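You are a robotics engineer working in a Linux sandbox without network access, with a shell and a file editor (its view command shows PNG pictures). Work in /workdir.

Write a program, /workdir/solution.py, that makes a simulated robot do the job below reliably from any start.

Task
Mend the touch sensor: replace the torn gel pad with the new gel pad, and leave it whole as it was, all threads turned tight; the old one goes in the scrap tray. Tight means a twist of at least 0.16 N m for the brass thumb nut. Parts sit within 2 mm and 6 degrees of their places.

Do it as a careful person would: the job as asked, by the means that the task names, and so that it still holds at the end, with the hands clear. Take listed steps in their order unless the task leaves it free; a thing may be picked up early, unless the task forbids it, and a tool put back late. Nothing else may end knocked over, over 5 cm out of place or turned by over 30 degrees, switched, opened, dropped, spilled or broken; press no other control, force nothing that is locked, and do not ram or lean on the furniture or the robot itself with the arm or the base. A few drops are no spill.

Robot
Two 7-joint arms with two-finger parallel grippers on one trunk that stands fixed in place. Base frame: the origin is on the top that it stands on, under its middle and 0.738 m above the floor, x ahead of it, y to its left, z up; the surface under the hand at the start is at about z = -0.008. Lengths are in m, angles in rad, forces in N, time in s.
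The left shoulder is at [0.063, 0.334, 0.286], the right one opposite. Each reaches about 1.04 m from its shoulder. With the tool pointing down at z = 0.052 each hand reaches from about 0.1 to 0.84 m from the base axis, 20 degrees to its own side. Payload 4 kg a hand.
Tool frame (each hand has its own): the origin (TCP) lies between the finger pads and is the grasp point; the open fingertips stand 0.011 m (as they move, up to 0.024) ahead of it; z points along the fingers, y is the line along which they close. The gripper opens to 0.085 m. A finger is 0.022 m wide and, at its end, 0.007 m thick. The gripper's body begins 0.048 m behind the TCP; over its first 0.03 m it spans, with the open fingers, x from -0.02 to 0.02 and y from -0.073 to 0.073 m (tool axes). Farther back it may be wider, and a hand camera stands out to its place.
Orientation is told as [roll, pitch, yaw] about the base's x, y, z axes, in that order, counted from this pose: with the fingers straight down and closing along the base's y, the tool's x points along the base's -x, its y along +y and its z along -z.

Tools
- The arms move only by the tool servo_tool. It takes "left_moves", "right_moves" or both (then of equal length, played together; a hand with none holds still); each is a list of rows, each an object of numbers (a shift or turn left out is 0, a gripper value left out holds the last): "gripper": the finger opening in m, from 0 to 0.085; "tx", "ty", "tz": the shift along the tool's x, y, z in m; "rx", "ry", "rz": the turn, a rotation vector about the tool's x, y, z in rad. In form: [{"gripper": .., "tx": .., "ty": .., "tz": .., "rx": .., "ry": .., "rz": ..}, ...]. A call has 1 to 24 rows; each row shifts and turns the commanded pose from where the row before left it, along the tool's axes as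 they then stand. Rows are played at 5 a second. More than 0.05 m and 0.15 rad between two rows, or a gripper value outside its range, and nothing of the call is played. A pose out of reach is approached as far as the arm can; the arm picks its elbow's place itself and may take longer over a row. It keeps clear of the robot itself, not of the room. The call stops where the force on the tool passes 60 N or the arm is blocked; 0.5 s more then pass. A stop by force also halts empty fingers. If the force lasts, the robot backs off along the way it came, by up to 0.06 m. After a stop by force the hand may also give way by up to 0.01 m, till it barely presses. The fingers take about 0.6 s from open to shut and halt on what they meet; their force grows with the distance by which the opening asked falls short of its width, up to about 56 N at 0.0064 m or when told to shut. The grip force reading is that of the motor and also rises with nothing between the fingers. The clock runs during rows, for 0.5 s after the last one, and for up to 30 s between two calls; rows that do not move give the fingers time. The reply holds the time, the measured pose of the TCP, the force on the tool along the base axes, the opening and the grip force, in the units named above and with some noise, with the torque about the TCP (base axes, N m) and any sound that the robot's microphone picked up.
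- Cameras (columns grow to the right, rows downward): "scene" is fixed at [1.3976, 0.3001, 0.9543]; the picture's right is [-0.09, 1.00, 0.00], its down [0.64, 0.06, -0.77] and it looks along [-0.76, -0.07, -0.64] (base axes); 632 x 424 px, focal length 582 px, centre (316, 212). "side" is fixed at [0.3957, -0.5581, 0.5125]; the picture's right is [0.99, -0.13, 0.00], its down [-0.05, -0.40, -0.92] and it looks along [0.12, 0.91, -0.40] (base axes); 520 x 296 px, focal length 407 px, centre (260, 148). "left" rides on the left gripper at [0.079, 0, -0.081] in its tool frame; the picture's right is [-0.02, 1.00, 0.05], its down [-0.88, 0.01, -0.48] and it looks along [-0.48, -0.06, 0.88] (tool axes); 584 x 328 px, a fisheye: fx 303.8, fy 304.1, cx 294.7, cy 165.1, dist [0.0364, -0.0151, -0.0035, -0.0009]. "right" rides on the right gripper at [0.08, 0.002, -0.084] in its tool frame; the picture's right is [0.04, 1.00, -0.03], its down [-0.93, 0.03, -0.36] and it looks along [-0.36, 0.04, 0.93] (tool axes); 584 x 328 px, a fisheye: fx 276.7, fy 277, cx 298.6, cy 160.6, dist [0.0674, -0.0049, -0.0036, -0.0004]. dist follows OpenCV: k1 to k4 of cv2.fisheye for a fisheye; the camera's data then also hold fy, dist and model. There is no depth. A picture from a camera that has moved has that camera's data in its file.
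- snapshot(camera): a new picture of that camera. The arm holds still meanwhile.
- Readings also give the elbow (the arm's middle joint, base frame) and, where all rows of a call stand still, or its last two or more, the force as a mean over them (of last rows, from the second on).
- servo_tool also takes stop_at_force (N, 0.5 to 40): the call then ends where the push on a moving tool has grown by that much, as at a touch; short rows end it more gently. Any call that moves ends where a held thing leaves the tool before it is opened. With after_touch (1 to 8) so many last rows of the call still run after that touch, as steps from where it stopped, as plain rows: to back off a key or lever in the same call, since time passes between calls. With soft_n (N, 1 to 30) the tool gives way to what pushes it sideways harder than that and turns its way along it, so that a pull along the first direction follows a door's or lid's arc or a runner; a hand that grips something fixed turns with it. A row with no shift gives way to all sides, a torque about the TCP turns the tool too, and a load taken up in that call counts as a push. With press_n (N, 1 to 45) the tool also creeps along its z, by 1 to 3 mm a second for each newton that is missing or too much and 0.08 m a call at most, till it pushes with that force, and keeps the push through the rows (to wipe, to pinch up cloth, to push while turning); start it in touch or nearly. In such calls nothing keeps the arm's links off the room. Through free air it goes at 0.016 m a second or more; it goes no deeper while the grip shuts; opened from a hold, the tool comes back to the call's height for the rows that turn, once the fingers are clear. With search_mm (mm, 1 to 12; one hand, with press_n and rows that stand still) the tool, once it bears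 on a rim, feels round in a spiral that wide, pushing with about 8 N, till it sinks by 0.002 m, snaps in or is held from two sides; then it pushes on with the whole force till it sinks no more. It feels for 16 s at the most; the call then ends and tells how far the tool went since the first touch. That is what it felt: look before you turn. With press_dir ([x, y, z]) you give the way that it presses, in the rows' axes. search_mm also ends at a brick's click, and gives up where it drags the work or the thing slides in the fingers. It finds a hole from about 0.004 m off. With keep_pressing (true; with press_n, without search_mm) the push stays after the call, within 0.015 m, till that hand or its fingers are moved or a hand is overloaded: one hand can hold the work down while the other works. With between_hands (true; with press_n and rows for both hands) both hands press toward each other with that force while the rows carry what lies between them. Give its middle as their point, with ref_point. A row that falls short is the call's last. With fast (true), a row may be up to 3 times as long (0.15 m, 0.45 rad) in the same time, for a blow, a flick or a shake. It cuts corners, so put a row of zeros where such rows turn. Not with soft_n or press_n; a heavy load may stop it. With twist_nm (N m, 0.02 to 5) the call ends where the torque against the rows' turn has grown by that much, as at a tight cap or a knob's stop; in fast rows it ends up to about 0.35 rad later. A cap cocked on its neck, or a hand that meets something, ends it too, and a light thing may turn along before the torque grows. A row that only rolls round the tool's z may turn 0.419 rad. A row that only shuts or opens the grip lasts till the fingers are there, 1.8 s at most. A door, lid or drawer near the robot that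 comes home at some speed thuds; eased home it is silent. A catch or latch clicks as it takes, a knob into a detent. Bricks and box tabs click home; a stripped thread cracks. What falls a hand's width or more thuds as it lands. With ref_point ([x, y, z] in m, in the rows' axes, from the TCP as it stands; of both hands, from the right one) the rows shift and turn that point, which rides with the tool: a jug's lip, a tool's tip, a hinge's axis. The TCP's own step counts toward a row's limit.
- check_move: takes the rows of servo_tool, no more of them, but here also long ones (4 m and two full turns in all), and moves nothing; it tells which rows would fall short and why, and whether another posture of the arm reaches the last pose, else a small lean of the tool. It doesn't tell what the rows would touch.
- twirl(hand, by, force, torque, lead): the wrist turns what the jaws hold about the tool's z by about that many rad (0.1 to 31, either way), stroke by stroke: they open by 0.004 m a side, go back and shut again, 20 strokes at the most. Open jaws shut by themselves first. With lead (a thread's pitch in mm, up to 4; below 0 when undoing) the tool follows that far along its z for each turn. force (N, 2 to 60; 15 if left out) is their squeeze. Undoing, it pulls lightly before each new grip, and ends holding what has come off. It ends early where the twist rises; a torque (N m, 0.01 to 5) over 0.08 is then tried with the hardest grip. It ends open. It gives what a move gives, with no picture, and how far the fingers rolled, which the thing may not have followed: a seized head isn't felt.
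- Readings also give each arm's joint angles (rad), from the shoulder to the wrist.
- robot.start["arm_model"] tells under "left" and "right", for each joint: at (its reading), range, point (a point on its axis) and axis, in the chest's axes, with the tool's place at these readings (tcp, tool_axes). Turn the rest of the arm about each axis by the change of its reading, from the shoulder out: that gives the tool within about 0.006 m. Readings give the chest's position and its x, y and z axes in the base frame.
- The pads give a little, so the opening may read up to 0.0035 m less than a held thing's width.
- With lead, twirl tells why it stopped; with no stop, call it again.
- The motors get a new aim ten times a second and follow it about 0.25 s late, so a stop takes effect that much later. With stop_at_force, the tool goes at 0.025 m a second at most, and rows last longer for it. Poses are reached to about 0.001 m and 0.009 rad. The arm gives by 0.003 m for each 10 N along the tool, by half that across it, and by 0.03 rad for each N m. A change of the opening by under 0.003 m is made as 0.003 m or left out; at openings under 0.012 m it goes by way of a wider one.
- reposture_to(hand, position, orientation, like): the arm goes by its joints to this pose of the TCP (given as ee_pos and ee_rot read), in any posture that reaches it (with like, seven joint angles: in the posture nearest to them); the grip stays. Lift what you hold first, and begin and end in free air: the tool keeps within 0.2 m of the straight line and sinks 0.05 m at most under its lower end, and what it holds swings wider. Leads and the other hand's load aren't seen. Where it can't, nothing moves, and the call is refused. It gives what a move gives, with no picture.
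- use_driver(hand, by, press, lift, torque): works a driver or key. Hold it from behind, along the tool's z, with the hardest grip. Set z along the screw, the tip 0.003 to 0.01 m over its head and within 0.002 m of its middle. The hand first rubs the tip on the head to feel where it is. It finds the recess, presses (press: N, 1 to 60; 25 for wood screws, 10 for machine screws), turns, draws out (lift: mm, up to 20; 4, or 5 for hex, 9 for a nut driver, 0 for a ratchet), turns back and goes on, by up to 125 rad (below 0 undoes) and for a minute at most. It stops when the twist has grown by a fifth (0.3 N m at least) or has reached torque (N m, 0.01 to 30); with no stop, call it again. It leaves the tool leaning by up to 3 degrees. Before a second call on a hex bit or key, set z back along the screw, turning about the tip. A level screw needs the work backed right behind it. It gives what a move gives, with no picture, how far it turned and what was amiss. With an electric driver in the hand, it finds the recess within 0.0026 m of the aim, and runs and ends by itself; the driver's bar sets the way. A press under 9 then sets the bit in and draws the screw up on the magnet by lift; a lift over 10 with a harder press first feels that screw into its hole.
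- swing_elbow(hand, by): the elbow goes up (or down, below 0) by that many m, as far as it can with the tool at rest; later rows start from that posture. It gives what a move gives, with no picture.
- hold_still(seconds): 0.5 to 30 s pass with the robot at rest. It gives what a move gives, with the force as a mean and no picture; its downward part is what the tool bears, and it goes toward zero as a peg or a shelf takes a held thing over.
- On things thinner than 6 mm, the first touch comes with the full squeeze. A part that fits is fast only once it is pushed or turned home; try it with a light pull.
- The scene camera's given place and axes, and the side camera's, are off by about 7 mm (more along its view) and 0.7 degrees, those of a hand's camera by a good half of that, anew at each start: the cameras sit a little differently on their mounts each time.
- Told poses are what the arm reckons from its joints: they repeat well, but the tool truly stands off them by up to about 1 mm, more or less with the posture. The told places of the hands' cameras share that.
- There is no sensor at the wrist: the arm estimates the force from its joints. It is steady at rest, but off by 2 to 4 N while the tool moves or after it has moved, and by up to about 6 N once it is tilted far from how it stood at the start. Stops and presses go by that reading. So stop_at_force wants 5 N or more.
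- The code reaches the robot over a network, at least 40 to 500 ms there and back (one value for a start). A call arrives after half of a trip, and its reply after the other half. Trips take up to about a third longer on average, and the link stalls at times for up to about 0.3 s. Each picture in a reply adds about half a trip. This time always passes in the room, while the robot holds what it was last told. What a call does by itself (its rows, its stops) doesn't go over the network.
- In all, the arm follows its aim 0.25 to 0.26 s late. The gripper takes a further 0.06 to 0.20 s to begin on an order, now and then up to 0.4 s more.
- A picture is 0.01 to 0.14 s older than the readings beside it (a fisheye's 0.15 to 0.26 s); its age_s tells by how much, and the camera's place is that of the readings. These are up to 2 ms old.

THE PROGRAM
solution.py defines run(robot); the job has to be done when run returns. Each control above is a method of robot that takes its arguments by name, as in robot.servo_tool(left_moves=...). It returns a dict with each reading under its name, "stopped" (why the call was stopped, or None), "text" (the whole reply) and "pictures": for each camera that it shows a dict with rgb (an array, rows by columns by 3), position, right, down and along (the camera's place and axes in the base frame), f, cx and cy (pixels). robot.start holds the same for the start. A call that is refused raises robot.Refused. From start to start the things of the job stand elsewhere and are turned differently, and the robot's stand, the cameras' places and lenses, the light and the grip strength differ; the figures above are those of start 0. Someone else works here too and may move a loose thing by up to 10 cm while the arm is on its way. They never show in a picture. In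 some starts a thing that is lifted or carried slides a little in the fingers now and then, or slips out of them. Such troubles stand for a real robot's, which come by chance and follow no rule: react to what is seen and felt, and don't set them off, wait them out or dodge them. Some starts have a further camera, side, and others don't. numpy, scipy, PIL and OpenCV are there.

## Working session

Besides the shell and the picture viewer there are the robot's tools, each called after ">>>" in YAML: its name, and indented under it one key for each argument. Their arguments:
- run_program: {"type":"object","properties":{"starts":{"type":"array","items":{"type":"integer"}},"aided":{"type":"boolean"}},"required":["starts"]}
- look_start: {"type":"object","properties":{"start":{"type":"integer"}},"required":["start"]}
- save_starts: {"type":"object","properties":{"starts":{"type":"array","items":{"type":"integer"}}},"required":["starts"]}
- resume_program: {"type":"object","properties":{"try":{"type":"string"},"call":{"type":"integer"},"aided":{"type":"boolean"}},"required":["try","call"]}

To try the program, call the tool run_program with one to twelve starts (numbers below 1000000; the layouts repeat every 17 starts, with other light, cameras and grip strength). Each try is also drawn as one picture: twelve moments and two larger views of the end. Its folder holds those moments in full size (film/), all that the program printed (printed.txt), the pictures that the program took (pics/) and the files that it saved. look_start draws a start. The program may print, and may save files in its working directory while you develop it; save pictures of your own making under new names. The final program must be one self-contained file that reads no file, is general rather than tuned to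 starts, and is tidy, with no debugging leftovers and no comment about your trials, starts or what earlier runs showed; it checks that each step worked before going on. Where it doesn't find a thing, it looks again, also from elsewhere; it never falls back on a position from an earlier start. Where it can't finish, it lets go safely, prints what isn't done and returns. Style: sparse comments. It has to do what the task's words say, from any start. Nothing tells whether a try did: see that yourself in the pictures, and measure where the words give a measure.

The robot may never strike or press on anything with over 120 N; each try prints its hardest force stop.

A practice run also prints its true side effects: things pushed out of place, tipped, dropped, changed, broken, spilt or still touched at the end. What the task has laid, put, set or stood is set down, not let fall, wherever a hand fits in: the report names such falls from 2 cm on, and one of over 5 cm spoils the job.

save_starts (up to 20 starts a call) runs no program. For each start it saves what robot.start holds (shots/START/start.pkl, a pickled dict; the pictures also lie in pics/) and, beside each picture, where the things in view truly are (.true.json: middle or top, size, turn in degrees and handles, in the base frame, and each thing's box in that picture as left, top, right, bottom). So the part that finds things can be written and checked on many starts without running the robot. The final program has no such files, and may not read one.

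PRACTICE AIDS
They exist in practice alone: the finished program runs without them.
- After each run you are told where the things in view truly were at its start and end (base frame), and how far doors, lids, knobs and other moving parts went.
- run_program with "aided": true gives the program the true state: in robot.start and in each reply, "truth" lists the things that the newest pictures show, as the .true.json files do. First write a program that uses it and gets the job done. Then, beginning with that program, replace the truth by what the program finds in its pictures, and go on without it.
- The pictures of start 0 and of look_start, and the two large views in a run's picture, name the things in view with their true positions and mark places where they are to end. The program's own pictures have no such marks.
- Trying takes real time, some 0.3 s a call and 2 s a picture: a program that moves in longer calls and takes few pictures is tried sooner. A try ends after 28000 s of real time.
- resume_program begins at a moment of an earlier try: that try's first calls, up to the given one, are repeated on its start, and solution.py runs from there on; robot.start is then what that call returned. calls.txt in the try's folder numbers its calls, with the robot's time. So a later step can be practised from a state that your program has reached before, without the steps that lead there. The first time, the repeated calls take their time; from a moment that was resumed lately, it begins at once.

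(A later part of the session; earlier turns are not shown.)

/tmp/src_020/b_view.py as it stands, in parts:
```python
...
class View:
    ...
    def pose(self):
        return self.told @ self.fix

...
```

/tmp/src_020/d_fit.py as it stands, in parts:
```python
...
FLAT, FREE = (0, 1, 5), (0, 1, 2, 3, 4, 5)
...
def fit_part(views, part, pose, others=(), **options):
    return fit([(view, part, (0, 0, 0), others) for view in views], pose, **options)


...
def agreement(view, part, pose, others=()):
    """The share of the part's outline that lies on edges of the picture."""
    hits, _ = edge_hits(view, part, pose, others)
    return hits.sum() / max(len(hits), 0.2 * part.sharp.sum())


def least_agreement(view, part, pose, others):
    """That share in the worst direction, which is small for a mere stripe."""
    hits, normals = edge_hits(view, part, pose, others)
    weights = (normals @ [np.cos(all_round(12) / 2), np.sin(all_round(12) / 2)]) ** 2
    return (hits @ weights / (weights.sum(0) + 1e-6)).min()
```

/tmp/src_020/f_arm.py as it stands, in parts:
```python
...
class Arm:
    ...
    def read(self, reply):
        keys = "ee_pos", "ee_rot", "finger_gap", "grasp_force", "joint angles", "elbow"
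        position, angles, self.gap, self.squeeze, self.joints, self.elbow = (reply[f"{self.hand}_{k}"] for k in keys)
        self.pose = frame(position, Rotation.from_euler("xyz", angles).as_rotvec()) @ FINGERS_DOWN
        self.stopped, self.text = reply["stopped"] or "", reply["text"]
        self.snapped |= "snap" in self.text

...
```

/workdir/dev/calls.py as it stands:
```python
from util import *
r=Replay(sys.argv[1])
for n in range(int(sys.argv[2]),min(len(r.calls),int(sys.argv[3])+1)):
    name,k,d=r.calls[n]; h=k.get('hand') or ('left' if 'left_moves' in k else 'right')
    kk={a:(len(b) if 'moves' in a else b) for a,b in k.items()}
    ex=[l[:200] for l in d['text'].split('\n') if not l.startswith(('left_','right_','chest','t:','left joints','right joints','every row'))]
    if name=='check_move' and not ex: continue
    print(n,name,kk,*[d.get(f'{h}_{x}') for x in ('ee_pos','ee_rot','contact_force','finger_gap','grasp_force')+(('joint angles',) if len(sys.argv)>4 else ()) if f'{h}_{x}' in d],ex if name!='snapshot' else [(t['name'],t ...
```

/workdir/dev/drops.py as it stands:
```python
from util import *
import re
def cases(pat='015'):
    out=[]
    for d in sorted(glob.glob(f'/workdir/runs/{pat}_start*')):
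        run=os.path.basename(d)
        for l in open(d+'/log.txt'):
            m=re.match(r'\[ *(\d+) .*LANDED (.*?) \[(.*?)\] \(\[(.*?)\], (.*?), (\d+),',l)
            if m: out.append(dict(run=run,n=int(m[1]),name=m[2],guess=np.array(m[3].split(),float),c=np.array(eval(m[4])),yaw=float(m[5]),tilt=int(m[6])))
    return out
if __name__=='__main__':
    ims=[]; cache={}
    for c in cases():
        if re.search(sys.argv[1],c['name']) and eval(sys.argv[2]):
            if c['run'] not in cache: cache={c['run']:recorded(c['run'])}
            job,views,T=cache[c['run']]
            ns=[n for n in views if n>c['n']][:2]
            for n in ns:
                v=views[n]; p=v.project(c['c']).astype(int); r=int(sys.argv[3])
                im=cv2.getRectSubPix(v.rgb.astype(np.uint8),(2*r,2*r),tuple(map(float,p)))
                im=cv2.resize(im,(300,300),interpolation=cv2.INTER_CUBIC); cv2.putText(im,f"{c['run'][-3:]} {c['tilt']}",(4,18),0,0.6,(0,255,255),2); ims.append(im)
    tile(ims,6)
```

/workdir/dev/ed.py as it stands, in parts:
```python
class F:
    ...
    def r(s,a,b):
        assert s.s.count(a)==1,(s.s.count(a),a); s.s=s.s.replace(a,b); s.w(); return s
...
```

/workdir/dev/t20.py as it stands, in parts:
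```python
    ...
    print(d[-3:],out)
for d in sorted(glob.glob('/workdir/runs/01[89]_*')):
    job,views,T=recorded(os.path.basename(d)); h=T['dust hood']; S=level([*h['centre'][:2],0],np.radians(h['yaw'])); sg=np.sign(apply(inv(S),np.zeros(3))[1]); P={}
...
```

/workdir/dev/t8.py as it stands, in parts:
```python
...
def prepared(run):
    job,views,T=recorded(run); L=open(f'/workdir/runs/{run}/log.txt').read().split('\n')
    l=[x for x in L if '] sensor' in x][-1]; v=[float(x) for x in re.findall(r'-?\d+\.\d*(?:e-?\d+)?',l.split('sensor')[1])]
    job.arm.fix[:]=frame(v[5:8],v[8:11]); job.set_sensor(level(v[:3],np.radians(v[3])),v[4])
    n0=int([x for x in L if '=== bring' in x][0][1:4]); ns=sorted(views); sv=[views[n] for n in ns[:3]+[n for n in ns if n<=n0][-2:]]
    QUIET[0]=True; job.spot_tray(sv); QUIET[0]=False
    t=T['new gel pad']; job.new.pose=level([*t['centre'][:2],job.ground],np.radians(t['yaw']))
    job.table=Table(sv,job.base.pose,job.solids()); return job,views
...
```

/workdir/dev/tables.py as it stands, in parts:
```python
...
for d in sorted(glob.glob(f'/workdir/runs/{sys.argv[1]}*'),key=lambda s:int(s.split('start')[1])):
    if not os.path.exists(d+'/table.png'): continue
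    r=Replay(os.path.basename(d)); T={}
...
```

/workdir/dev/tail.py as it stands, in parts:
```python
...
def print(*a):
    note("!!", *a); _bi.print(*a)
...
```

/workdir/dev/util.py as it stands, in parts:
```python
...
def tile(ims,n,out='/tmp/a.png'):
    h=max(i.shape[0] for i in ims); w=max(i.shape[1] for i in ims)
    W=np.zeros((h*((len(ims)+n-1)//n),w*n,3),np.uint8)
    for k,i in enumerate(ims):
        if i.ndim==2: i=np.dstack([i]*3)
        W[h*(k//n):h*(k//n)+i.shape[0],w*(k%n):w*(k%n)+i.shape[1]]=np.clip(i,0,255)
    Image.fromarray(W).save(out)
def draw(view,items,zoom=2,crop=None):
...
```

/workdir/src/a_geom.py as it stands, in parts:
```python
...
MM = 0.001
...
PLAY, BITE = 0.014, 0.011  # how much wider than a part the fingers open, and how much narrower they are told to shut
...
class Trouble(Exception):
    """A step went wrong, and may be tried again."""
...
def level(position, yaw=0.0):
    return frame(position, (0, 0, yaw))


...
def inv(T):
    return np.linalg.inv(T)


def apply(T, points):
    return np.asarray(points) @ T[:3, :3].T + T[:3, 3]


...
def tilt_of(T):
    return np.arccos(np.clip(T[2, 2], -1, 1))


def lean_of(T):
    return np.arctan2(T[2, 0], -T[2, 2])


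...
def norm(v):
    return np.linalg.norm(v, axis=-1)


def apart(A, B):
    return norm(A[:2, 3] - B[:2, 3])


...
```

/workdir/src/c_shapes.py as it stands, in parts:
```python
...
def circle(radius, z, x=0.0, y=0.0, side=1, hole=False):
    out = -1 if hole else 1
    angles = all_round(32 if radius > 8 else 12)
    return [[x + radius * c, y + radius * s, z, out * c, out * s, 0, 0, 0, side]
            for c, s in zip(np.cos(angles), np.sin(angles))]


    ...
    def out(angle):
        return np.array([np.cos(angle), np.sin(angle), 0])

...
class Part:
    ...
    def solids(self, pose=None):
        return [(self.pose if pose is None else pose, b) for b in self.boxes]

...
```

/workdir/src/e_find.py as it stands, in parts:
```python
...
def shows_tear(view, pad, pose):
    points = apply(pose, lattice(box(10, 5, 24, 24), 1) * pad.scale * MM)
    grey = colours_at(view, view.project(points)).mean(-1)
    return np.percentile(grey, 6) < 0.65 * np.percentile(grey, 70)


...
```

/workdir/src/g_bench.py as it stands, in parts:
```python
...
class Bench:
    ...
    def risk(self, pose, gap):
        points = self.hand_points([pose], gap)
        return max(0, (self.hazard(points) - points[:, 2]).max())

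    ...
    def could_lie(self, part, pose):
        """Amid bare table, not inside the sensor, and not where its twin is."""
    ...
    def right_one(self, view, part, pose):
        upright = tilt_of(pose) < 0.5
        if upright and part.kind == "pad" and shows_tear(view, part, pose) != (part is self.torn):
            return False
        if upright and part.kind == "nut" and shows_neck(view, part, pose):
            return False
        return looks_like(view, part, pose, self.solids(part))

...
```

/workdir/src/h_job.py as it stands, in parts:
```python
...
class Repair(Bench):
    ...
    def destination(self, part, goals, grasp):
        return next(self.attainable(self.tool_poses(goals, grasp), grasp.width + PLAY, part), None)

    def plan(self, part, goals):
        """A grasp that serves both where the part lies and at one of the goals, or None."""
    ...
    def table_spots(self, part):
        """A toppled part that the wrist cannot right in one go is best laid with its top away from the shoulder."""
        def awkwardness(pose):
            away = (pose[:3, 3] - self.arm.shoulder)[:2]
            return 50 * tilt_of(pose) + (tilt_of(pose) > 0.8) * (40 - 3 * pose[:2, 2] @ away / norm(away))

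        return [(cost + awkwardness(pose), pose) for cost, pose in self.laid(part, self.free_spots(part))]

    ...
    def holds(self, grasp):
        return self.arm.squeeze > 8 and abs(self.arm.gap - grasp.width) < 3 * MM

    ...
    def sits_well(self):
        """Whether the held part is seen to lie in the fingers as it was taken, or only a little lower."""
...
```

```bash
cd /workdir/dev && sed -n '/=== drop dust/,$p' ../runs/021_start113/log.txt | cut -c1-210 | head -42; echo; grep -A14 "dropped" ../runs/021_start108/log.txt | tail -22 | cut -c1-210; echo;  sed -n '/=== drop dust/,$p' ../runs/021_start112/log.txt | grep -v likeliest | cut -c1-170
```

```text
[ 91  175.8] === drop dust hood
[ 97  183.1] inspect dust hood [0.95 0.92 0.89] [ 0.2606 -0.0738 -0.0021] [-0.   0.3  0. ] -0.1000
[100  189.4]    grip 0.0049 0.0000 0.0153 [ 0.1 -0.1 -0.2] twist -0.1400 0.0000 0.0000 [ 0.  0. 73.]
[100  189.4] !! the fingers missed it
[105  196.3]    likeliest 1 dust hood [((0.49), ([ 0.2361, -0.0543,  0.0554]), 101)]
[110  206.5]    likeliest 2 dust hood []
[113  214.7]    likeliest 1 dust hood [((1.0), ([ 0.1941, -0.0521,  0.0321]), 1), ((1.0), ([ 0.1941, -0.0521,  0.0321]), 1), ((1.0), ([ 0.1941, -0.0521,  0.0321]), 1)]
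[116  224.6]    likeliest 1 dust hood [((0.92), ([ 0.1951, -0.0515,  0.032 ]), 2), ((0.92), ([ 0.1951, -0.0515,  0.032 ]), 2), ((0.83), ([ 0.1954, -0.0513,  0.0328]), 1)]
[121  234.0]    likeliest 2 dust hood [((0.96), ([ 0.1939, -0.0521,  0.0312]), 0), ((0.96), ([ 0.1939, -0.0521,  0.0312]), 0), ((0.94), ([ 0.1941, -0.0519,  0.0313]), 0)]
[121  234.0]    confirm dust hood [ 0.1938 -0.0523 -0.0021] [-137.0939    0.    ]
[121  234.0] !! LANDED dust hood [ 0.1938 -0.0523  0.0304] 0 [([0.194, -0.052, 0.031], 0)]
[121  234.0] !! RECOVERED dust hood [([0.194, -0.052, 0.031], 0)]
[121  234.0] === drop new gel pad
[129  248.3] inspect new gel pad [1.   0.97 0.94] [ 0.2745 -0.5767 -0.0021] [-0.5 -0.2  0. ] -0.1000
[133  256.2]    grip 0.0324 53.6000 0.0325 [-0.6  0.1 -0.9] twist 1.9100 -0.0000 0.0000 [ 0.  0. 28.]
[138  265.3] !! dropped (test)
[143  271.7]    likeliest 1 new gel pad [((0.75), ([ 0.3502, -0.4972,  0.0949]), 11), ((0.61), ([ 0.3414, -0.5158,  0.092 ]), 57)]
[147  281.6]    likeliest 2 new gel pad []
[151  292.9]    likeliest 1 new gel pad [((0.9), ([ 0.2616, -0.6361,  0.0094]), 0), ((0.9), ([ 0.2679, -0.6353,  0.0109]), 6), ((0.86), ([ 0.267 , -0.6339,  0.0222]), 31)]
[154  299.9]    likeliest 1 new gel pad [((0.81), ([ 0.2637, -0.6339,  0.0095]), 23), ((0.8), ([ 0.2636, -0.6338,  0.0097]), 23)]
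[158  307.1]    likeliest 2 new gel pad []
[162  314.2]    likeliest 1 new gel pad [((0.64), ([ 0.3772, -0.5015,  0.0932]), 107), ((0.45), ([ 0.3704, -0.5084,  0.0862]), 112), ((0.35), ([ 0.3718, -0.5065,  0.0883]), 108)]
[166  324.0]    likeliest 2 new gel pad [((0.35), ([ 0.3494, -0.4755,  0.085 ]), 4)]
[166  324.0]    confirm new gel pad [ 0.3492 -0.4752  0.0736] [-46.4383   0.    ]
[166  324.0] !! LANDED new gel pad [ 0.3492 -0.4752  0.085 ] 0 [([0.261, -0.636, 0.01], 0)]
[166  324.0] === bring new gel pad put_aside
[172  334.5] inspect new gel pad [0.62 0.63 0.6 ] [ 0.3509 -0.4739  0.0736] [0.2 2.1 0. ] 0.3000
[172  334.5] !! new gel pad: it is not seen where it should be
[177  340.3]    likeliest 1 new gel pad [((0.67), ([ 0.3733, -0.5029,  0.087 ]), 106)]
[181  350.5]    likeliest 2 new gel pad [((0.42), ([ 0.349 , -0.475 ,  0.0864]), 108)]
[181  350.5]    confirm new gel pad [ 0.3411 -0.4826  0.09  ] [126.0569 108.3498]
[186  368.3]    grip 0.0317 1.8000 0.0420 [-1.8  2.1 -0.3] twist 0.7300 -0.8400 -0.0400 [ -0. -14.  14.]
[186  368.3] !! new gel pad: the fingers missed it
[192  378.9]    likeliest 1 new gel pad [((0.72), ([ 0.3684, -0.5046,  0.0806]), 106), ((0.69), ([ 0.372 , -0.5029,  0.0846]), 106), ((0.46), ([ 0.3485, -0.4737,  0.077 ]), 110)]
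[196  389.0]    likeliest 2 new gel pad [((0.32), ([ 0.3489, -0.475 ,  0.086 ]), 108), ((0.32), ([ 0.3489, -0.475 ,  0.086 ]), 108)]
[196  389.0]    confirm new gel pad [ 0.341  -0.4825  0.0896] [125.0369 108.0829]
[201  406.7]    grip 0.0320 2.8000 0.0420 [-1.   3.  -0.5] twist 0.7300 -0.8400 -0.0400 [ -0. -14.  14.]
[201  406.7] !! new gel pad: the fingers missed it
[207  417.2]    likeliest 1 new gel pad [((0.68), ([ 0.3731, -0.5023,  0.0849]), 106), ((0.5), ([ 0.3488, -0.4744,  0.0792]), 109)]
[211  427.4]    likeliest 2 new gel pad [((0.39), ([ 0.3487, -0.4749,  0.0864]), 108), ((0.39), ([ 0.3487, -0.4749,  0.0864]), 108)]
[211  427.4]    confirm new gel pad [ 0.3408 -0.4824  0.09  ] [127.5695 108.2017]
[216  445.6]    grip 0.0317 2.6000 0.0420 [-1.6  2.4  0.6] twist 0.7200 -0.8400 -0.0300 [ -0. -14.  14.]

[187  403.7]    grip 0.0409 32.8000 0.0407 [-0.   0.3 -0.2] twist 0.7100 -0.2600 0.0000 [ 0. 27.  8.]
[196  424.6]    touch at 0.2000 [ 0.6 -0.6]
[205  439.0]    likeliest 1 new gel pad [((0.99), ([0.647 , 0.4469, 0.0068]), 8), ((0.98), ([0.6494, 0.4468, 0.0068]), 10), ((0.98), ([0.6494, 0.4468, 0.0068]), 10)]
[209  446.4]    likeliest 2 new gel pad [((0.9), ([0.6478, 0.4472, 0.005 ]), 3), ((0.9), ([0.6478, 0.4472, 0.005 ]), 3), ((0.9), ([0.6478, 0.4472, 0.005 ]), 3)]
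[209  446.4]    confirm new gel pad [ 0.6476  0.4475 -0.0057] [176.3049   0.    ]
[209  446.4] !! RECOVERED new gel pad [([0.647, 0.448, 0.006], 0)]
--
[292  591.5] !! dropped (test)
[298  600.4]    likeliest 1 new gel pad [((0.55), ([0.5726, 0.2079, 0.1356]), 14), ((0.53), ([0.5236, 0.2205, 0.0752]), 23), ((0.42), ([0.5194, 0.2166, 0.0658]), 20)]
[302  610.6]    likeliest 2 new gel pad [((0.3), ([0.5501, 0.2279, 0.0923]), 157)]
[302  610.6]    confirm new gel pad [0.5544 0.2278 0.1026] [ 40.1554 157.335 ]
[302  610.6] !! LANDED new gel pad [0.5501 0.2279 0.0923] 157 [([0.611, 0.057, 0.006], 0)]
[302  610.6] === bring new gel pad put_aside
[308  636.2]    grip 0.0290 0.1000 0.0407 [0.2 0.1 0.2] twist -0.9600 0.5100 0.2900 [  0.  19. -13.]
[308  636.2] !! new gel pad: the fingers missed it
[313  643.1]    likeliest 1 new gel pad [((0.52), ([0.5566, 0.2483, 0.075 ]), 84)]
[317  653.9]    likeliest 2 new gel pad []
[320  662.1]    likeliest 1 new gel pad [((0.94), ([0.6126, 0.0529, 0.0082]), 30), ((0.91), ([ 0.6114,  0.0579, -0.0009]), 152), ((0.89), ([0.6121, 0.0558, 0.0047]), 2)]
[324  671.9]    likeliest 1 new gel pad [((0.99), ([0.6118, 0.054 , 0.0073]), 13), ((0.99), ([0.6118, 0.054 , 0.0073]), 13), ((0.9), ([0.612 , 0.0536, 0.008 ]), 24)]
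[329  681.1]    likeliest 2 new gel pad [((0.99), ([0.6114, 0.0566, 0.0066]), 5), ((0.91), ([0.6114, 0.0565, 0.0057]), 0), ((0.89), ([0.6114, 0.0565, 0.0057]), 0)]
[329  681.1]    confirm new gel pad [ 0.6114  0.0565 -0.0057] [11.8341  0.    ]
[330  681.1]    risk 0.0126

[108  206.1] === drop dust hood
[114  214.7] inspect dust hood [0.84 0.81 0.78] [ 0.3192  0.0848 -0.0052] [ 0.4 -0.2  0. ] -0.1000
[117  221.0]    grip 0.0172 41.2000 0.0172 [-0.5 -0.2 -0.1] twist 0.0800 0.0000 0.0000 [ 0.  0. 79.]
[122  230.3] !! dropped (test)
[139  271.0]    confirm dust hood [0.4548 0.5071 0.069 ] [-125.68  180.  ]
[139  271.0] !! LANDED dust hood [0.4548 0.5071 0.0325] 180 [([0.455, 0.508, 0.032], 180)]
[139  271.0] === bring dust hood put_aside
[145  287.0]    grip 0.0035 39.6000 0.0032 [-0.6 -0.  -0.1] twist 0.2800 -0.7900 -0.0000 [ 29. -36.  -4.]
[147  288.3]    check left hand would fall short: row 1, 2 (row 1: joint 6 at its end (1 is at the shoulder); short by 0.043 m and 0.0 rad; another posture of the arm rea
[148  288.3]    check left hand would fall short: row 1, 2 (row 1: joint 6 at its end (1 is at the shoulder); short by 0.043 m and 0.0 rad; another posture of the arm rea
[149  288.3]    check left hand would fall short: row 1, 2 (row 1: joint 6 at its end (1 is at the shoulder); short by 0.064 m and 0.0 rad; another posture of the arm rea
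[150  288.3]    check left hand would fall short: row 1, 2 (row 1: joint 6 at its end (1 is at the shoulder); short by 0.074 m and 0.0 rad; another posture of the arm rea
[151  288.3]    check left hand would fall short: row 1, 2 (row 1: joint 6 at its end (1 is at the shoulder); short by 0.074 m and 0.0 rad; another posture of the arm rea
[152  288.3]    check left hand would fall short: row 1, 2 (row 1: joint 6 at its end (1 is at the shoulder); short by 0.056 m and 0.017 rad; another posture of the arm r
[153  288.3]    check left hand would fall short: row 1, 2, 3 (row 1: joint 6 at its end (1 is at the shoulder); short by 0.079 m and 0.017 rad; another posture of the ar
[154  288.3]    check left hand would fall short: row 1, 2 (row 1: joint 6 at its end (1 is at the shoulder); short by 0.043 m and 0.0 rad; another posture of the arm rea
[155  288.3]    check left hand would fall short: row 1 (row 1: joint 6 at its end (1 is at the shoulder); short by 0.043 m and 0.0 rad; another posture of the arm reache
[156  288.3]    check left hand would fall short: row 1, 2 (row 1: joint 6 at its end (1 is at the shoulder); short by 0.058 m and 0.017 rad; another posture of the arm r
[157  288.3]    check left hand would fall short: row 1 (row 1: joint 6 at its end (1 is at the shoulder); short by 0.043 m and 0.0 rad; another posture of the arm reache
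[158  288.3]    check left hand would fall short: row 1 (row 1: joint 6 at its end (1 is at the shoulder); short by 0.043 m and 0.0 rad; another posture of the arm reache
[159  288.3]    check left hand would fall short: row 1, 2 (row 1: joint 6 at its end (1 is at the shoulder); short by 0.076 m and 0.0 rad; another posture of the arm rea
[160  288.3]    check left hand would fall short: row 1, 2 (row 1: joint 6 at its end (1 is at the shoulder); short by 0.043 m and 0.0 rad; another posture of the arm rea
[161  288.3]    check left hand would fall short: row 1 (row 1: joint 6 at its end (1 is at the shoulder); short by 0.025 m and 0.017 rad; another posture of the arm reac
[162  288.3]    check left hand would fall short: row 1 (row 1: joint 6 at its end (1 is at the shoulder); short by 0.024 m and 0.0 rad; another posture of the arm reache
[163  288.3]    check left hand would fall short: row 1 (row 1: joint 6 at its end (1 is at the shoulder); short by 0.036 m and 0.0 rad; another posture of the arm reache
[164  288.3]    check left hand would fall short: row 1 (row 1: joint 6 at its end (1 is at the shoulder); short by 0.026 m and 0.0 rad; another posture of the arm reache
[165  288.3]    check left hand would fall short: row 1 (row 1: joint 6 at its end (1 is at the shoulder); short by 0.035 m and 0.0 rad; another posture of the arm reache
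[166  288.3]    check left hand would fall short: row 1 (row 1: joint 6 at its end (1 is at the shoulder); short by 0.02 m and 0.0 rad; another posture of the arm reaches
[172  308.0]    touch at 3.2000 [-0.1  0.4]
[173  309.1]    touch at 3.2000 [-0.3  0.7]
[196  352.8]    confirm dust hood [ 0.3355 -0.0115  0.0693] [141.2282 180.    ]
[204  375.0]    grip 0.0035 39.3000 0.0032 [0.7 0.1 0. ] twist -1.8300 0.7900 0.0000 [62. -2. -4.]
[210  388.5]    touch at 18.5000 [ 0.4 -0.2]
[211  389.8]    touch at 18.5000 [-0.1  0.2]
[212  389.8]    in hand [0.38 0.39 0.34] 1.1000 0.0000
[221  404.9]    confirm dust hood [0.2236 0.0049 0.0345] [-174.6537   90.    ]
[227  420.1]    grip 0.0534 41.7000 0.0536 [-0.1 -0.2 -0.4] twist 0.6800 -0.7900 0.0000 [ -0. -10.  79.]
[236  442.1]    touch at 0.6000 [ 1.  -0.4]
[241  447.7] inspect dust hood [0.93 0.9  0.87] [ 0.7252  0.5951 -0.0052] [-0.9  0.1  0. ] -0.2000
[241  447.7] !! RECOVERED dust hood [([0.725, 0.596, 0.032], 0)]
[241  447.7] === drop new gel pad
[247  454.3] inspect new gel pad [1.   0.97 0.94] [ 0.5277  0.5944 -0.0052] [-0.6 -0.3  0. ] -0.1000
[251  461.7]    grip 0.0363 40.2000 0.0365 [-0.3  0.4  0.2] twist 0.8500 0.0000 0.0000 [ 0.  0. 28.]
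[255  468.1] !! dropped (test)
[276  510.6]    confirm new gel pad [0.4637 0.5525 0.0206] [-90.5836 180.    ]
[276  510.6] !! LANDED new gel pad [0.4637 0.5525 0.0077] 180 [([0.546, 0.444, 0.115], 0)]
[276  510.6] === bring new gel pad put_aside
[283  532.6]    grip 0.0472 41.5000 0.0472 [-0.4  0.2 -0.2] twist -0.3400 -0.7900 0.0000 [ 0. 15. -9.]
[285  533.8]    check left hand would fall short: row 1, 2 (row 1: joint 6 at its end (1 is at the shoulder); short by 0.045 m and 0.017 rad; another posture of the arm r
[286  533.8]    check left hand would fall short: row 1 (row 1: joint 6 at its end (1 is at the shoulder); short by 0.044 m and 0.0 rad; another posture of the arm reache
[287  533.8]    check left hand would fall short: row 1 (row 1: joint 6 at its end (1 is at the shoulder); short by 0.017 m and 0.0 rad; another posture of the arm reache
[288  533.8]    check left hand would fall short: row 1 (row 1: joint 6 at its end (1 is at the shoulder); short by 0.042 m and 0.017 rad; another posture of the arm reac
[289  533.8]    check left hand would fall short: row 1 (row 1: joint 6 at its end (1 is at the shoulder); short by 0.016 m and 0.017 rad; another posture of the arm reac
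[290  533.8]    check left hand would fall short: row 1, 16, 17, 18 (row 1: joint 6 at its end (1 is at the shoulder); short by 0.016 m and 0.017 rad; no clear posture re
[294  547.1]    touch at 0.6000 [-1.  -0.2]
[303  559.2]    confirm new gel pad [0.5764 0.5933 0.0176] [-84.7167 110.7403]
[310  573.6]    grip 0.0472 43.0000 0.0472 [ 0.2 -0.7  0. ] twist -0.3300 -0.1000 -0.0100 [ 0. 15.  2.]
[315  583.5]    touch at 1.1000 [0.4 0.9]
[316  584.9]    touch at 1.0000 [-0.2  0.4]
[325  596.6]    confirm new gel pad [0.5624 0.5936 0.013 ] [42.5782 90.    ]
[332  611.3]    grip 0.0472 42.9000 0.0472 [-0.3 -0.2 -0.5] twist -0.3200 -0.2600 0.0000 [ 0. 21. 12.]
[335  615.1]    HEARD : thud | stopped in row 7 (left hand): the
[335  615.1] !! new gel pad: stopped in row 7 (left hand): the held thing left the tool; the commanded pose is now the measured one
[351  641.1]    confirm new gel pad [0.5838 0.752  0.0206] [-89.3229 180.    ]
[358  661.7]    grip 0.0363 43.2000 0.0365 [ 1.3  0.5 -0.9] twist 1.2400 0.7900 -0.0000 [-16.   0. -10.]
[362  672.4]    HEARD : thud | stopped in row 16 (left hand): th
[362  672.4] !! new gel pad: stopped in row 16 (left hand): the held thing left the tool; the commanded pose is now the measured one
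[381  710.2]    confirm new gel pad [0.3105 0.0067 0.0219] [-66.4013 110.1437]
[387  724.4]    grip 0.0363 43.4000 0.0365 [ 0.5 -0.2  0. ] twist -0.2000 -0.3500 0.0100 [-17.   0.   6.]
[392  734.4]    touch at 0.4000 [0.2 0.1]
[402  748.3]    confirm new gel pad [0.2951 0.0329 0.0184] [-38.5059  90.    ]
[408  762.4]    grip 0.0363 42.6000 0.0365 [-0.2 -0.1  0. ] twist 0.1600 -0.5200 0.0000 [-15.   0.  15.]
[416  784.7]    touch at 3.3000 [0.5 0.6]
[417  786.1]    touch at 3.0000 [0.5 0.1]
[428  803.5]    confirm new gel pad [ 0.5751  0.6004 -0.0052] [97.6684  0.    ]
[428  803.5] !! RECOVERED new gel pad [([0.575, 0.601, 0.008], 0)]
[428  803.5] === drop dust hood
[435  813.8] inspect dust hood [0.85 0.83 0.8 ] [ 0.726   0.5958 -0.0052] [0.2 1.  0. ] -0.4000
[438  820.1]    grip 0.0172 42.0000 0.0172 [0.3 0.2 0. ] twist -1.1400 0.2000 -0.0000 [-5.  0. 81.]
[441  822.9] !! stopped in row 4 (left hand): the held thing left the tool; the commanded pose is now the measured one
[449  834.9]    confirm dust hood [ 0.7208  0.5939 -0.004 ] [-24.9626   0.    ]
[449  834.9] !! LANDED dust hood [0.7208 0.5939 0.0325] 0 [([0.72, 0.595, 0.032], 0)]
[449  834.9] !! RECOVERED dust hood [([0.72, 0.595, 0.032], 0)]
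[449  834.9] === drop new gel pad
[456  845.0] inspect new gel pad [1.   0.97 0.94] [ 0.5751  0.5999 -0.0052] [-0.5  0.   0. ] 0.0000
[460  853.0]    grip 0.0363 42.6000 0.0365 [ 0.1 -0.3 -0.6] twist 1.2200 -0.0000 -0.0000 [ 0.  0. 28.]
[465  860.6] !! dropped (test)
[483  894.4]    confirm new gel pad [0.4337 0.4853 0.0206] [ 89.3899 180.    ]
[483  894.4] !! LANDED new gel pad [0.4337 0.4853 0.0077] 180 [([0.434, 0.486, 0.008], 180)]
[483  894.4] === bring new gel pad put_aside
[491  920.8]    grip 0.0363 42.7000 0.0365 [-0.5 -0.3 -1.1] twist -1.5600 -0.5200 0.0000 [ 9.  0. -9.]
[499  941.4]    touch at -0.0000 [-0.1 -0. ]
[512  960.8]    confirm new gel pad [0.5767 0.5819 0.0228] [-84.0657 109.9316]
[518  976.7]    grip 0.0363 42.5000 0.0365 [-0.1 -0.1 -0.2] twist 0.9400 -0.6100 -0.0000 [17.  0. 11.]
[526  996.1]    touch at 1.6000 [0.5 0.2]
[527  997.3]    touch at 1.6000 [0.5 0.2]
[538 1012.9]    confirm new gel pad [0.2953 0.0332 0.0184] [141.762  90.   ]
[544 1027.0]    grip 0.0363 43.5000 0.0365 [-0.2 -0.2 -0.5] twist 0.1600 -0.5200 0.0000 [15.  0. 15.]
[552 1047.1]    touch at 5.9000 [ 0.7 -0.3]
[553 1048.5]    touch at 5.9000 [ 0.3 -0.2]
[563 1064.2]    confirm new gel pad [ 0.5749  0.598  -0.0052] [-83.0972   0.    ]
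[563 1064.2] !! RECOVERED new gel pad [([0.575, 0.599, 0.008], 0)]
[563 1064.2] === drop dust hood
[570 1074.7] inspect dust hood [0.99 0.96 0.93] [ 0.7211  0.5937 -0.004 ] [ 0.3 -0.1  0. ] -0.1000
[573 1081.1]    grip 0.0172 41.2000 0.0172 [ 0.9  0.4 -0.2] twist -0.8900 0.2000 -0.0000 [-5.  0. 81.]
[578 1089.3] !! dropped (test)
[599 1142.5]    confirm dust hood [0.4978 0.5064 0.0597] [-115.242   143.2873]
[599 1142.5] !! LANDED dust hood [0.4782 0.5159 0.0304] 143 [([0.478, 0.516, 0.03], 144)]
[599 1142.5] === bring dust hood put_aside
[605 1159.1]    grip 0.0035 38.7000 0.0032 [ 0.2 -0.  -0.4] twist -0.9800 0.1400 -0.0100 [62. -2. -4.]
[613 1181.7]    touch at 0.5000 [ 0.8 -0.1]
[622 1196.4]    confirm dust hood [0.225  0.005  0.0345] [-179.4204   90.    ]
[628 1210.8]    grip 0.0538 43.0000 0.0536 [-0.4 -0.1 -0.2] twist 0.6800 -0.7900 0.0000 [ -0. -10.  79.]
[634 1225.8]    touch at 6.9000 [-0.9  0.3]
[635 1227.3]    touch at 6.7000 [-1.3 -0.4]
[636 1227.3]    in hand [0.62 0.58 0.54] -1.5000 -3.8000
[636 1227.3] !! dust hood: something is in the hand's way
[642 1239.6]    touch at 6.8000 [ 0.1 -0.3]
[643 1240.9]    touch at 6.6000 [-0.3 -0.7]
[644 1240.9]    in hand [0.59 0.56 0.52] -1.2000 -3.4000
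[651 1259.1]    touch at 6.8000 [ 0.9 -0.1]
[652 1260.5]    touch at 6.7000 [ 0.3 -0.1]
[653 1260.5]    in hand [0.59 0.55 0.5 ] -1.3000 -4.1000
[659 1274.9]    touch at 6.9000 [-0.4  1.3]
[660 1276.3]    touch at 6.9000 [-0.4  1.3]
[661 1276.3]    in hand [0.59 0.58 0.55] 1.7000 -3.6000
[662 1277.7]    touch at 85.8000 [0.3 0. ]
[668 1297.3]    reposture left [-0.323, 0.155, 0.028, 1.328, -0.009, 1.454, 0.005] 
[676 1310.3]    confirm dust hood [ 0.6354  0.2948 -0.0052] [-128.8224    0.    ]
[684 1324.4]    confirm new gel pad [ 0.5749  0.598  -0.0052] [-83.0275   0.    ]
[690 1332.8] inspect dust hood [0.9  0.87 0.84] [ 0.6352  0.2947 -0.0052] [ 0.2 -0.1  0. ] -0.3000
[693 1339.0]    grip 0.0172 43.0000 0.0172 [-0.3  0.1 -0.2] twist 0.9500 -0.0000 -0.0000 [ 0.  0. 79.]
[699 1352.4]    touch at -0.0000 [-0.1 -0.5]
[704 1357.1] inspect dust hood [0.87 0.85 0.82] [ 0.4702  0.4743 -0.0052] [-0.1  0.2  0. ] -0.4000
[704 1357.1] !! RECOVERED dust hood [([0.47, 0.475, 0.032], 0)]
```

```bash
cd /workdir/dev && python3 calls.py 021_start112 145 146 j | cut -c1-200; python3 calls.py 021_start112 283 284 j | cut -c1-200; python3 calls.py 021_start112 491 492 j | cut -c1-200; python3 - <<'E'
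from t8 import *
job,views=prepared('021_start113'); job.hood.pose=level((0.1938,-0.0523,-0.0021),np.radians(-137))
p=job.new; V=[views[154],views[158]]; t=[t for t in V[0].truth if t['name']=='new gel pad'][0]; print(t)
T=level([*t['centre'][:2],job.ground],np.radians(t['yaw'])); o=job.solids(p)
for vs in ([V[0]],V):
  for free in (FLAT,FREE):
    F=fit_part(vs,p,T,o,free=free,reaches=(4,3,2,2)); print(apply(F,p.middle),np.degrees(tilt_of(F)),job.could_lie(p,F),[(job.right_one(v,p,F),shows_tear(v,p,F),round(agreement(v,p,F,o),2),round(least_agreement(v,p,F,o),2)) for v in V])
hz=np.dstack([job.table.mask*200]*3).astype(np.uint8); j,i=((T[:3,3]-job.table.grid[0,0])[:2]/0.005).astype(int); cv2.circle(hz,(j,i),3,(255,0,0),-1)
tile([draw(v,[(p,T,o)],1) for v in V]+[hz[::-1]],3)
E
```

```text
145 servo_tool {'left_moves': 3} [0.4422, 0.5518, 0.073] [-0.005, -0.784, -2.192] [-0.7, 2.2, -0.6] 0.0035 39.6 [-0.586, 1.143, 0.194, 1.002, -0.328, 1.791, -0.148] []
146 servo_tool {'left_moves': 3} [0.4426, 0.5516, 0.103] [-0.009, -0.784, -2.19] [1.0, 2.0, -2.7] 0.0035 38.9 [-0.585, 1.098, 0.195, 0.995, -0.321, 1.838, -0.161] []
283 servo_tool {'left_moves': 3} [0.4789, 0.5521, 0.0299] [0.0, -0.783, 3.133] [0.1, 2.2, 1.7] 0.0472 41.5 [-0.323, 1.276, 0.033, 0.824, 0.22, 1.785, 0.318] []
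284 servo_tool {'left_moves': 3} [0.4786, 0.552, 0.0605] [0.0, -0.782, 3.133] [-1.5, 2.0, 0.1] 0.0472 41.9 [-0.323, 1.227, 0.035, 0.834, 0.222, 1.824, 0.328] []
491 servo_tool {'left_moves': 3} [0.4339, 0.4765, 0.0303] [0.0, -0.522, 1.564] [-1.3, -0.4, 3.2] 0.0363 42.7 [-0.157, 0.752, -0.244, 2.107, 1.22, 0.744, 0.443] []
492 servo_tool {'left_moves': 3} [0.4334, 0.4768, 0.0606] [0.0, -0.52, 1.564] [-0.7, 0.6, 0.8] 0.0363 43.1 [-0.187, 0.677, -0.283, 2.1, 1.131, 0.787, 0.552] []
{'name': 'new gel pad', 'centre': [0.261, -0.636, 0.01], 'size': [0.042, 0.033, 0.023], 'yaw': 43.0, 'tilt': 0, 'foot_top_z': [-0.001, 0.022]}
[ 0.2617 -0.6358  0.0094] 0.0 False [(np.True_, np.False_, np.float64(0.99), np.float64(0.98)), (np.True_, np.False_, np.float64(0.83), np.float64(0.76))]
[ 0.2616 -0.6358  0.0093] 2.8143593498476367 False [(np.True_, np.False_, np.float64(1.0), np.float64(1.0)), (np.True_, np.False_, np.float64(0.81), np.float64(0.75))]
[ 0.2617 -0.6357  0.0094] 8.537736462515939e-07 False [(np.True_, np.False_, np.float64(0.99), np.float64(0.98)), (np.True_, np.False_, np.float64(0.83), np.float64(0.75))]
[ 0.2618 -0.6358  0.0087] 3.2517994078778716 False [(np.True_, np.False_, np.float64(0.99), np.float64(0.99)), (np.True_, np.False_, np.float64(0.91), np.float64(0.88))]
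```

View /tmp/a.png

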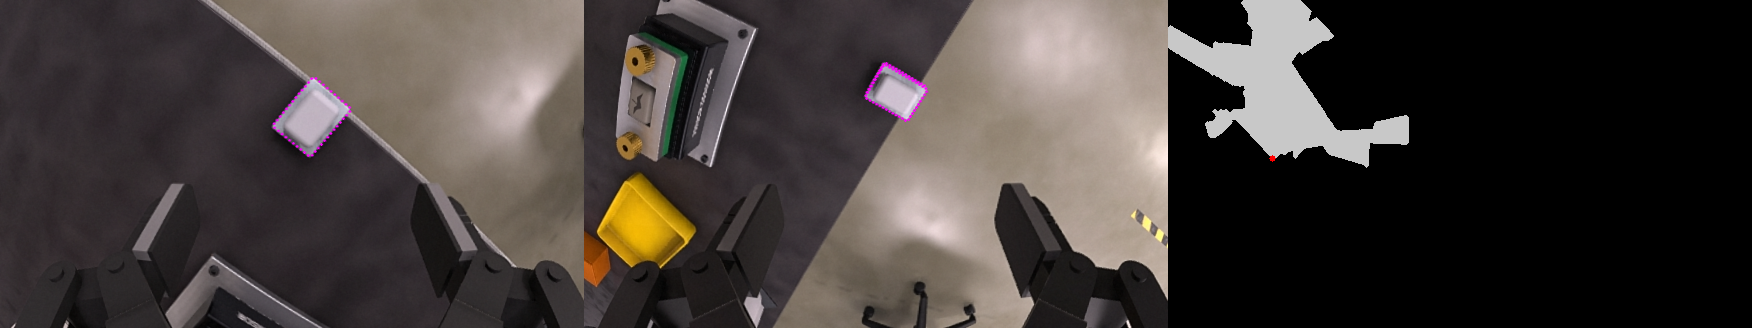

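```bash
cd /workdir/dev && python3 - <<'E'
from util import *
ims={}
for d in sorted(glob.glob('/workdir/runs/01[89]_*')):
    if os.path.exists(d+'/table.png'):
        im=np.array(Image.open(d+'/table.png').convert('RGB')); cv2.putText(im,str(int(d[-3:])%17),(4,18),0,0.6,(0,255,255),2); ims[int(d[-3:])%17]=im
tile([ims[k] for k in sorted(ims)],6)
E
```

```text
(no output)
```

View /tmp/a.png

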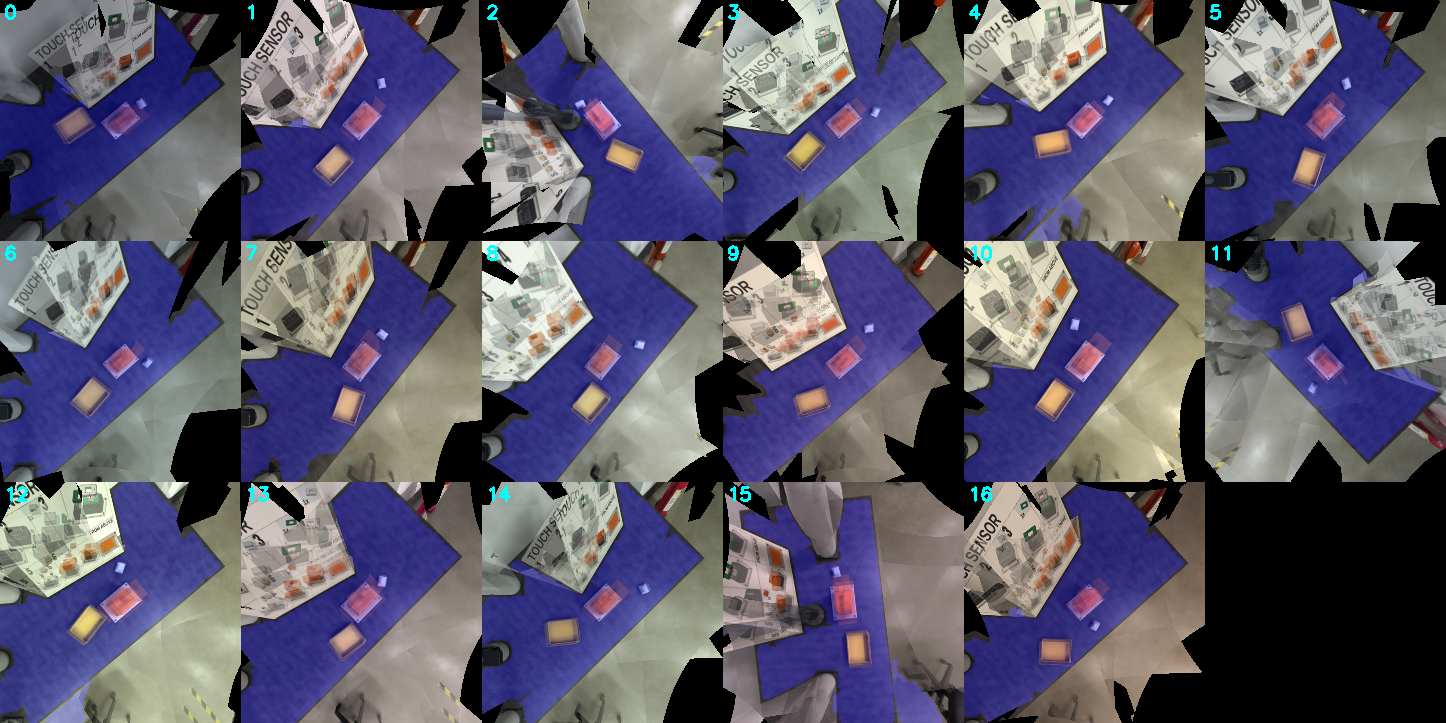

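```bash
cd /workdir/dev && sed -i "s/n0=int(\[x for x in L if '=== bring' in x\]\[0\]\[1:4\]); ns=sorted(views); sv=\[views\[n\] for n in ns\[:3\]+/n0=int([x for x in L if '=== bring' in x][0][1:4]); ns=sorted(views); n1=int([x for x in L if '] tray' in x][0][1:4]); sv=[views[n] for n in [n for n in ns if n<=n1][-3:]+/" t8.py && python3 - <<'E'
from t8 import *
job,views=prepared('021_start113'); p=job.new
for m in ([0.2617,-0.6358,0],[0.2637,-0.6339,0]):
    around=m+np.array(circle(norm(p.size[:2])/2/MM+22,0))[:,:3]*MM
    print((job.table.read(job.table.outside,around)<0.004).mean(), job.table.read(job.table.outside,np.array([m])))
E
python3 - <<'E'
from ed import F
f=F('g_bench.py')
f.r('''12 * np.maximum(0, 0.1 + part.size[2] - table.read(table.inside, centres))
                 + 30 * np.maximum(0, abs(reach - 0.46) - 0.14))
''','''12 * np.maximum(0, 0.1 - table.read(table.inside, centres))
                 + 30 * np.maximum(0, abs(reach - 0.46) - 0.14))
        # The robot stands amid the top, so its edge lies on the sensor's other side. The hood would roll that far.
        across = apply(inv(self.base.pose), np.vstack([standing[0], centres]))[:, 1]
        costs += (50 if part is self.hood else 4) * np.maximum(0, 0.02 - np.sign(across[0]) * across[1:])
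''')
f.r('''around) < 0.004).mean() > 0.35
''','''around) < 0.004).mean() > 0.2
                and sum(apart(pose, T) < 0.01 and abs(tilt_of(pose) - tilt_of(T)) < 0.3 for T in part.missed) < 2
''')
f.r('''"""Amid bare table, not inside the sensor, and not where its twin is."""''','''"""Amid bare table, not where it was grasped for in vain, not inside the sensor, and not where its twin is."""''')
f.r('''            if (score > 0.5 and body''','''            if (score > max(0.5, 0.45 + doubt) and body''')
F('c_shapes.py').r('''        self.strayed = self.fastened = False
''','''        self.strayed = self.fastened = False
        self.missed = []
''')
f=F('h_job.py')
f.r('''            raise Trouble("the fingers missed it")
        self.failed_grasps.clear()
''','''            part.missed += [] if part.seated else [part.pose]
            raise Trouble("the fingers missed it")
        self.failed_grasps, part.missed = [], []
''')
f.r('''        if self.arm.pose[2, 3] > pose[2, 3] + 6.5 * MM and self.sits_well():
''','''        early = self.arm.pose[2, 3] - pose[2, 3] - 6.5 * MM
        if early > 0 and early > self.sag():
''')
f.r('''    def sits_well(self):
        """Whether the held part is seen to lie in the fingers as it was taken, or only a little lower."""''','''    def sag(self):
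        """How much lower the held part is seen in the fingers than it was taken; infinite if it lies askew."""''')
f.r('''        sag = 3 * MM if part.kind in ("nut", "pad") else part.proud
        return self.holds(self.grasp) and max(scores) > 0.45 and abs(aside) < 3 * MM and -up < sag
''','''        return -up if self.holds(self.grasp) and max(scores) > 0.45 and abs(aside) < 3 * MM else np.inf
''')
f.r('''        if not self.sits_well():
''','''        if self.sag() > (3 * MM if part.kind in ("nut", "pad") else part.proud):
''')
F('f_arm.py').r('0.1 < bend < 1.95','0.1 < bend < 1.7 + min(0.25, pose[2, 3])')
E
cat > t21.py <<'E'
from t8 import *
done=set()
for d in sorted(glob.glob('/workdir/runs/01[89]_*'))[::-1]:
    run=os.path.basename(d); k=int(d[-3:])%17
    if k in done: continue
    done.add(k); job,views=prepared(run); QUIET[0]=True; job.arm.can_follow=lambda p:True; S=job.base.pose; sg=np.sign(apply(inv(S),np.zeros(3))[1]); out=[]
    for part in (job.hood,*job.nuts,job.plate,job.ring):
        goals=job.table_spots(part); g=job.plan(part,goals); B=job.destination(part,goals,g); part.pose=B@inv(g.pose)
        out.append(f"{tuple(np.round(sg*apply(inv(S),part.pose[:3,3])[:2]*100).astype(int).tolist())}"+(f" lean {lean_of(B):.1f}" if abs(lean_of(B))>0.05 else "")+(f" RISK {job.risk(B,g.width+PLAY):.3f}" if job.risk(B,g.width+PLAY) else ""))
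    print(k,*out,flush=True)
E
python3 t21.py
```

```text
0.34375 [0.]
0.375 [0.]
16 (-36, 6) (-13, 1) (-12, -5) (12, 9) (-19, 3)
15 (-26, 35) (10, 11) (13, -6) (0, -12) (15, -14)
14 (19, 4) (-13, -4) (13, -6) (1, -12) (-14, -12)
13 (-19, 9) (-8, 11) (-5, -12) (-32, 2) (-45, 2)
12 (-14, 16) (0, 12) (-14, -8) (-4, -12) (-30, -10)
11 (18, 4) (2, 11) (9, 10) (-29, 26) (15, -10)
10 (-4, 12) (13, 8) (-12, -9) (-2, -13) (15, -2)
9 (-18, 7) (-11, -8) (-7, 10) (-42, -1) (-2, -12)
8 (-16, 8) (13, 1) (-6, 10) (4, 11) (-2, -11)
3 (-41, 4) (-11, -8) (-5, -10) (14, 4) (-20, -12)
2 (-7, 13) (-13, -7) (-7, -10) (-23, -12) (3, -12) lean -0.2
7 (-27, 7) (-13, 5) (13, 8) (23, 7) (2, -12)
6 (13, 10) (13, -1) (1, 11) (-15, 10) lean -0.2 (-2, -12)
5 (-37, 2) (14, 1) (13, 8) (17, -7) (3, -12)
4 (-1, 12) (13, 6) (-12, -9) (22, 5) (-22, -9)
1 (-42, 9) (14, 0) (13, 8) (-3, -13) (-25, 8) lean -0.2
0 (-35, 6) (-13, 1) (-14, -5) (-23, -2) (-2, -12)
```

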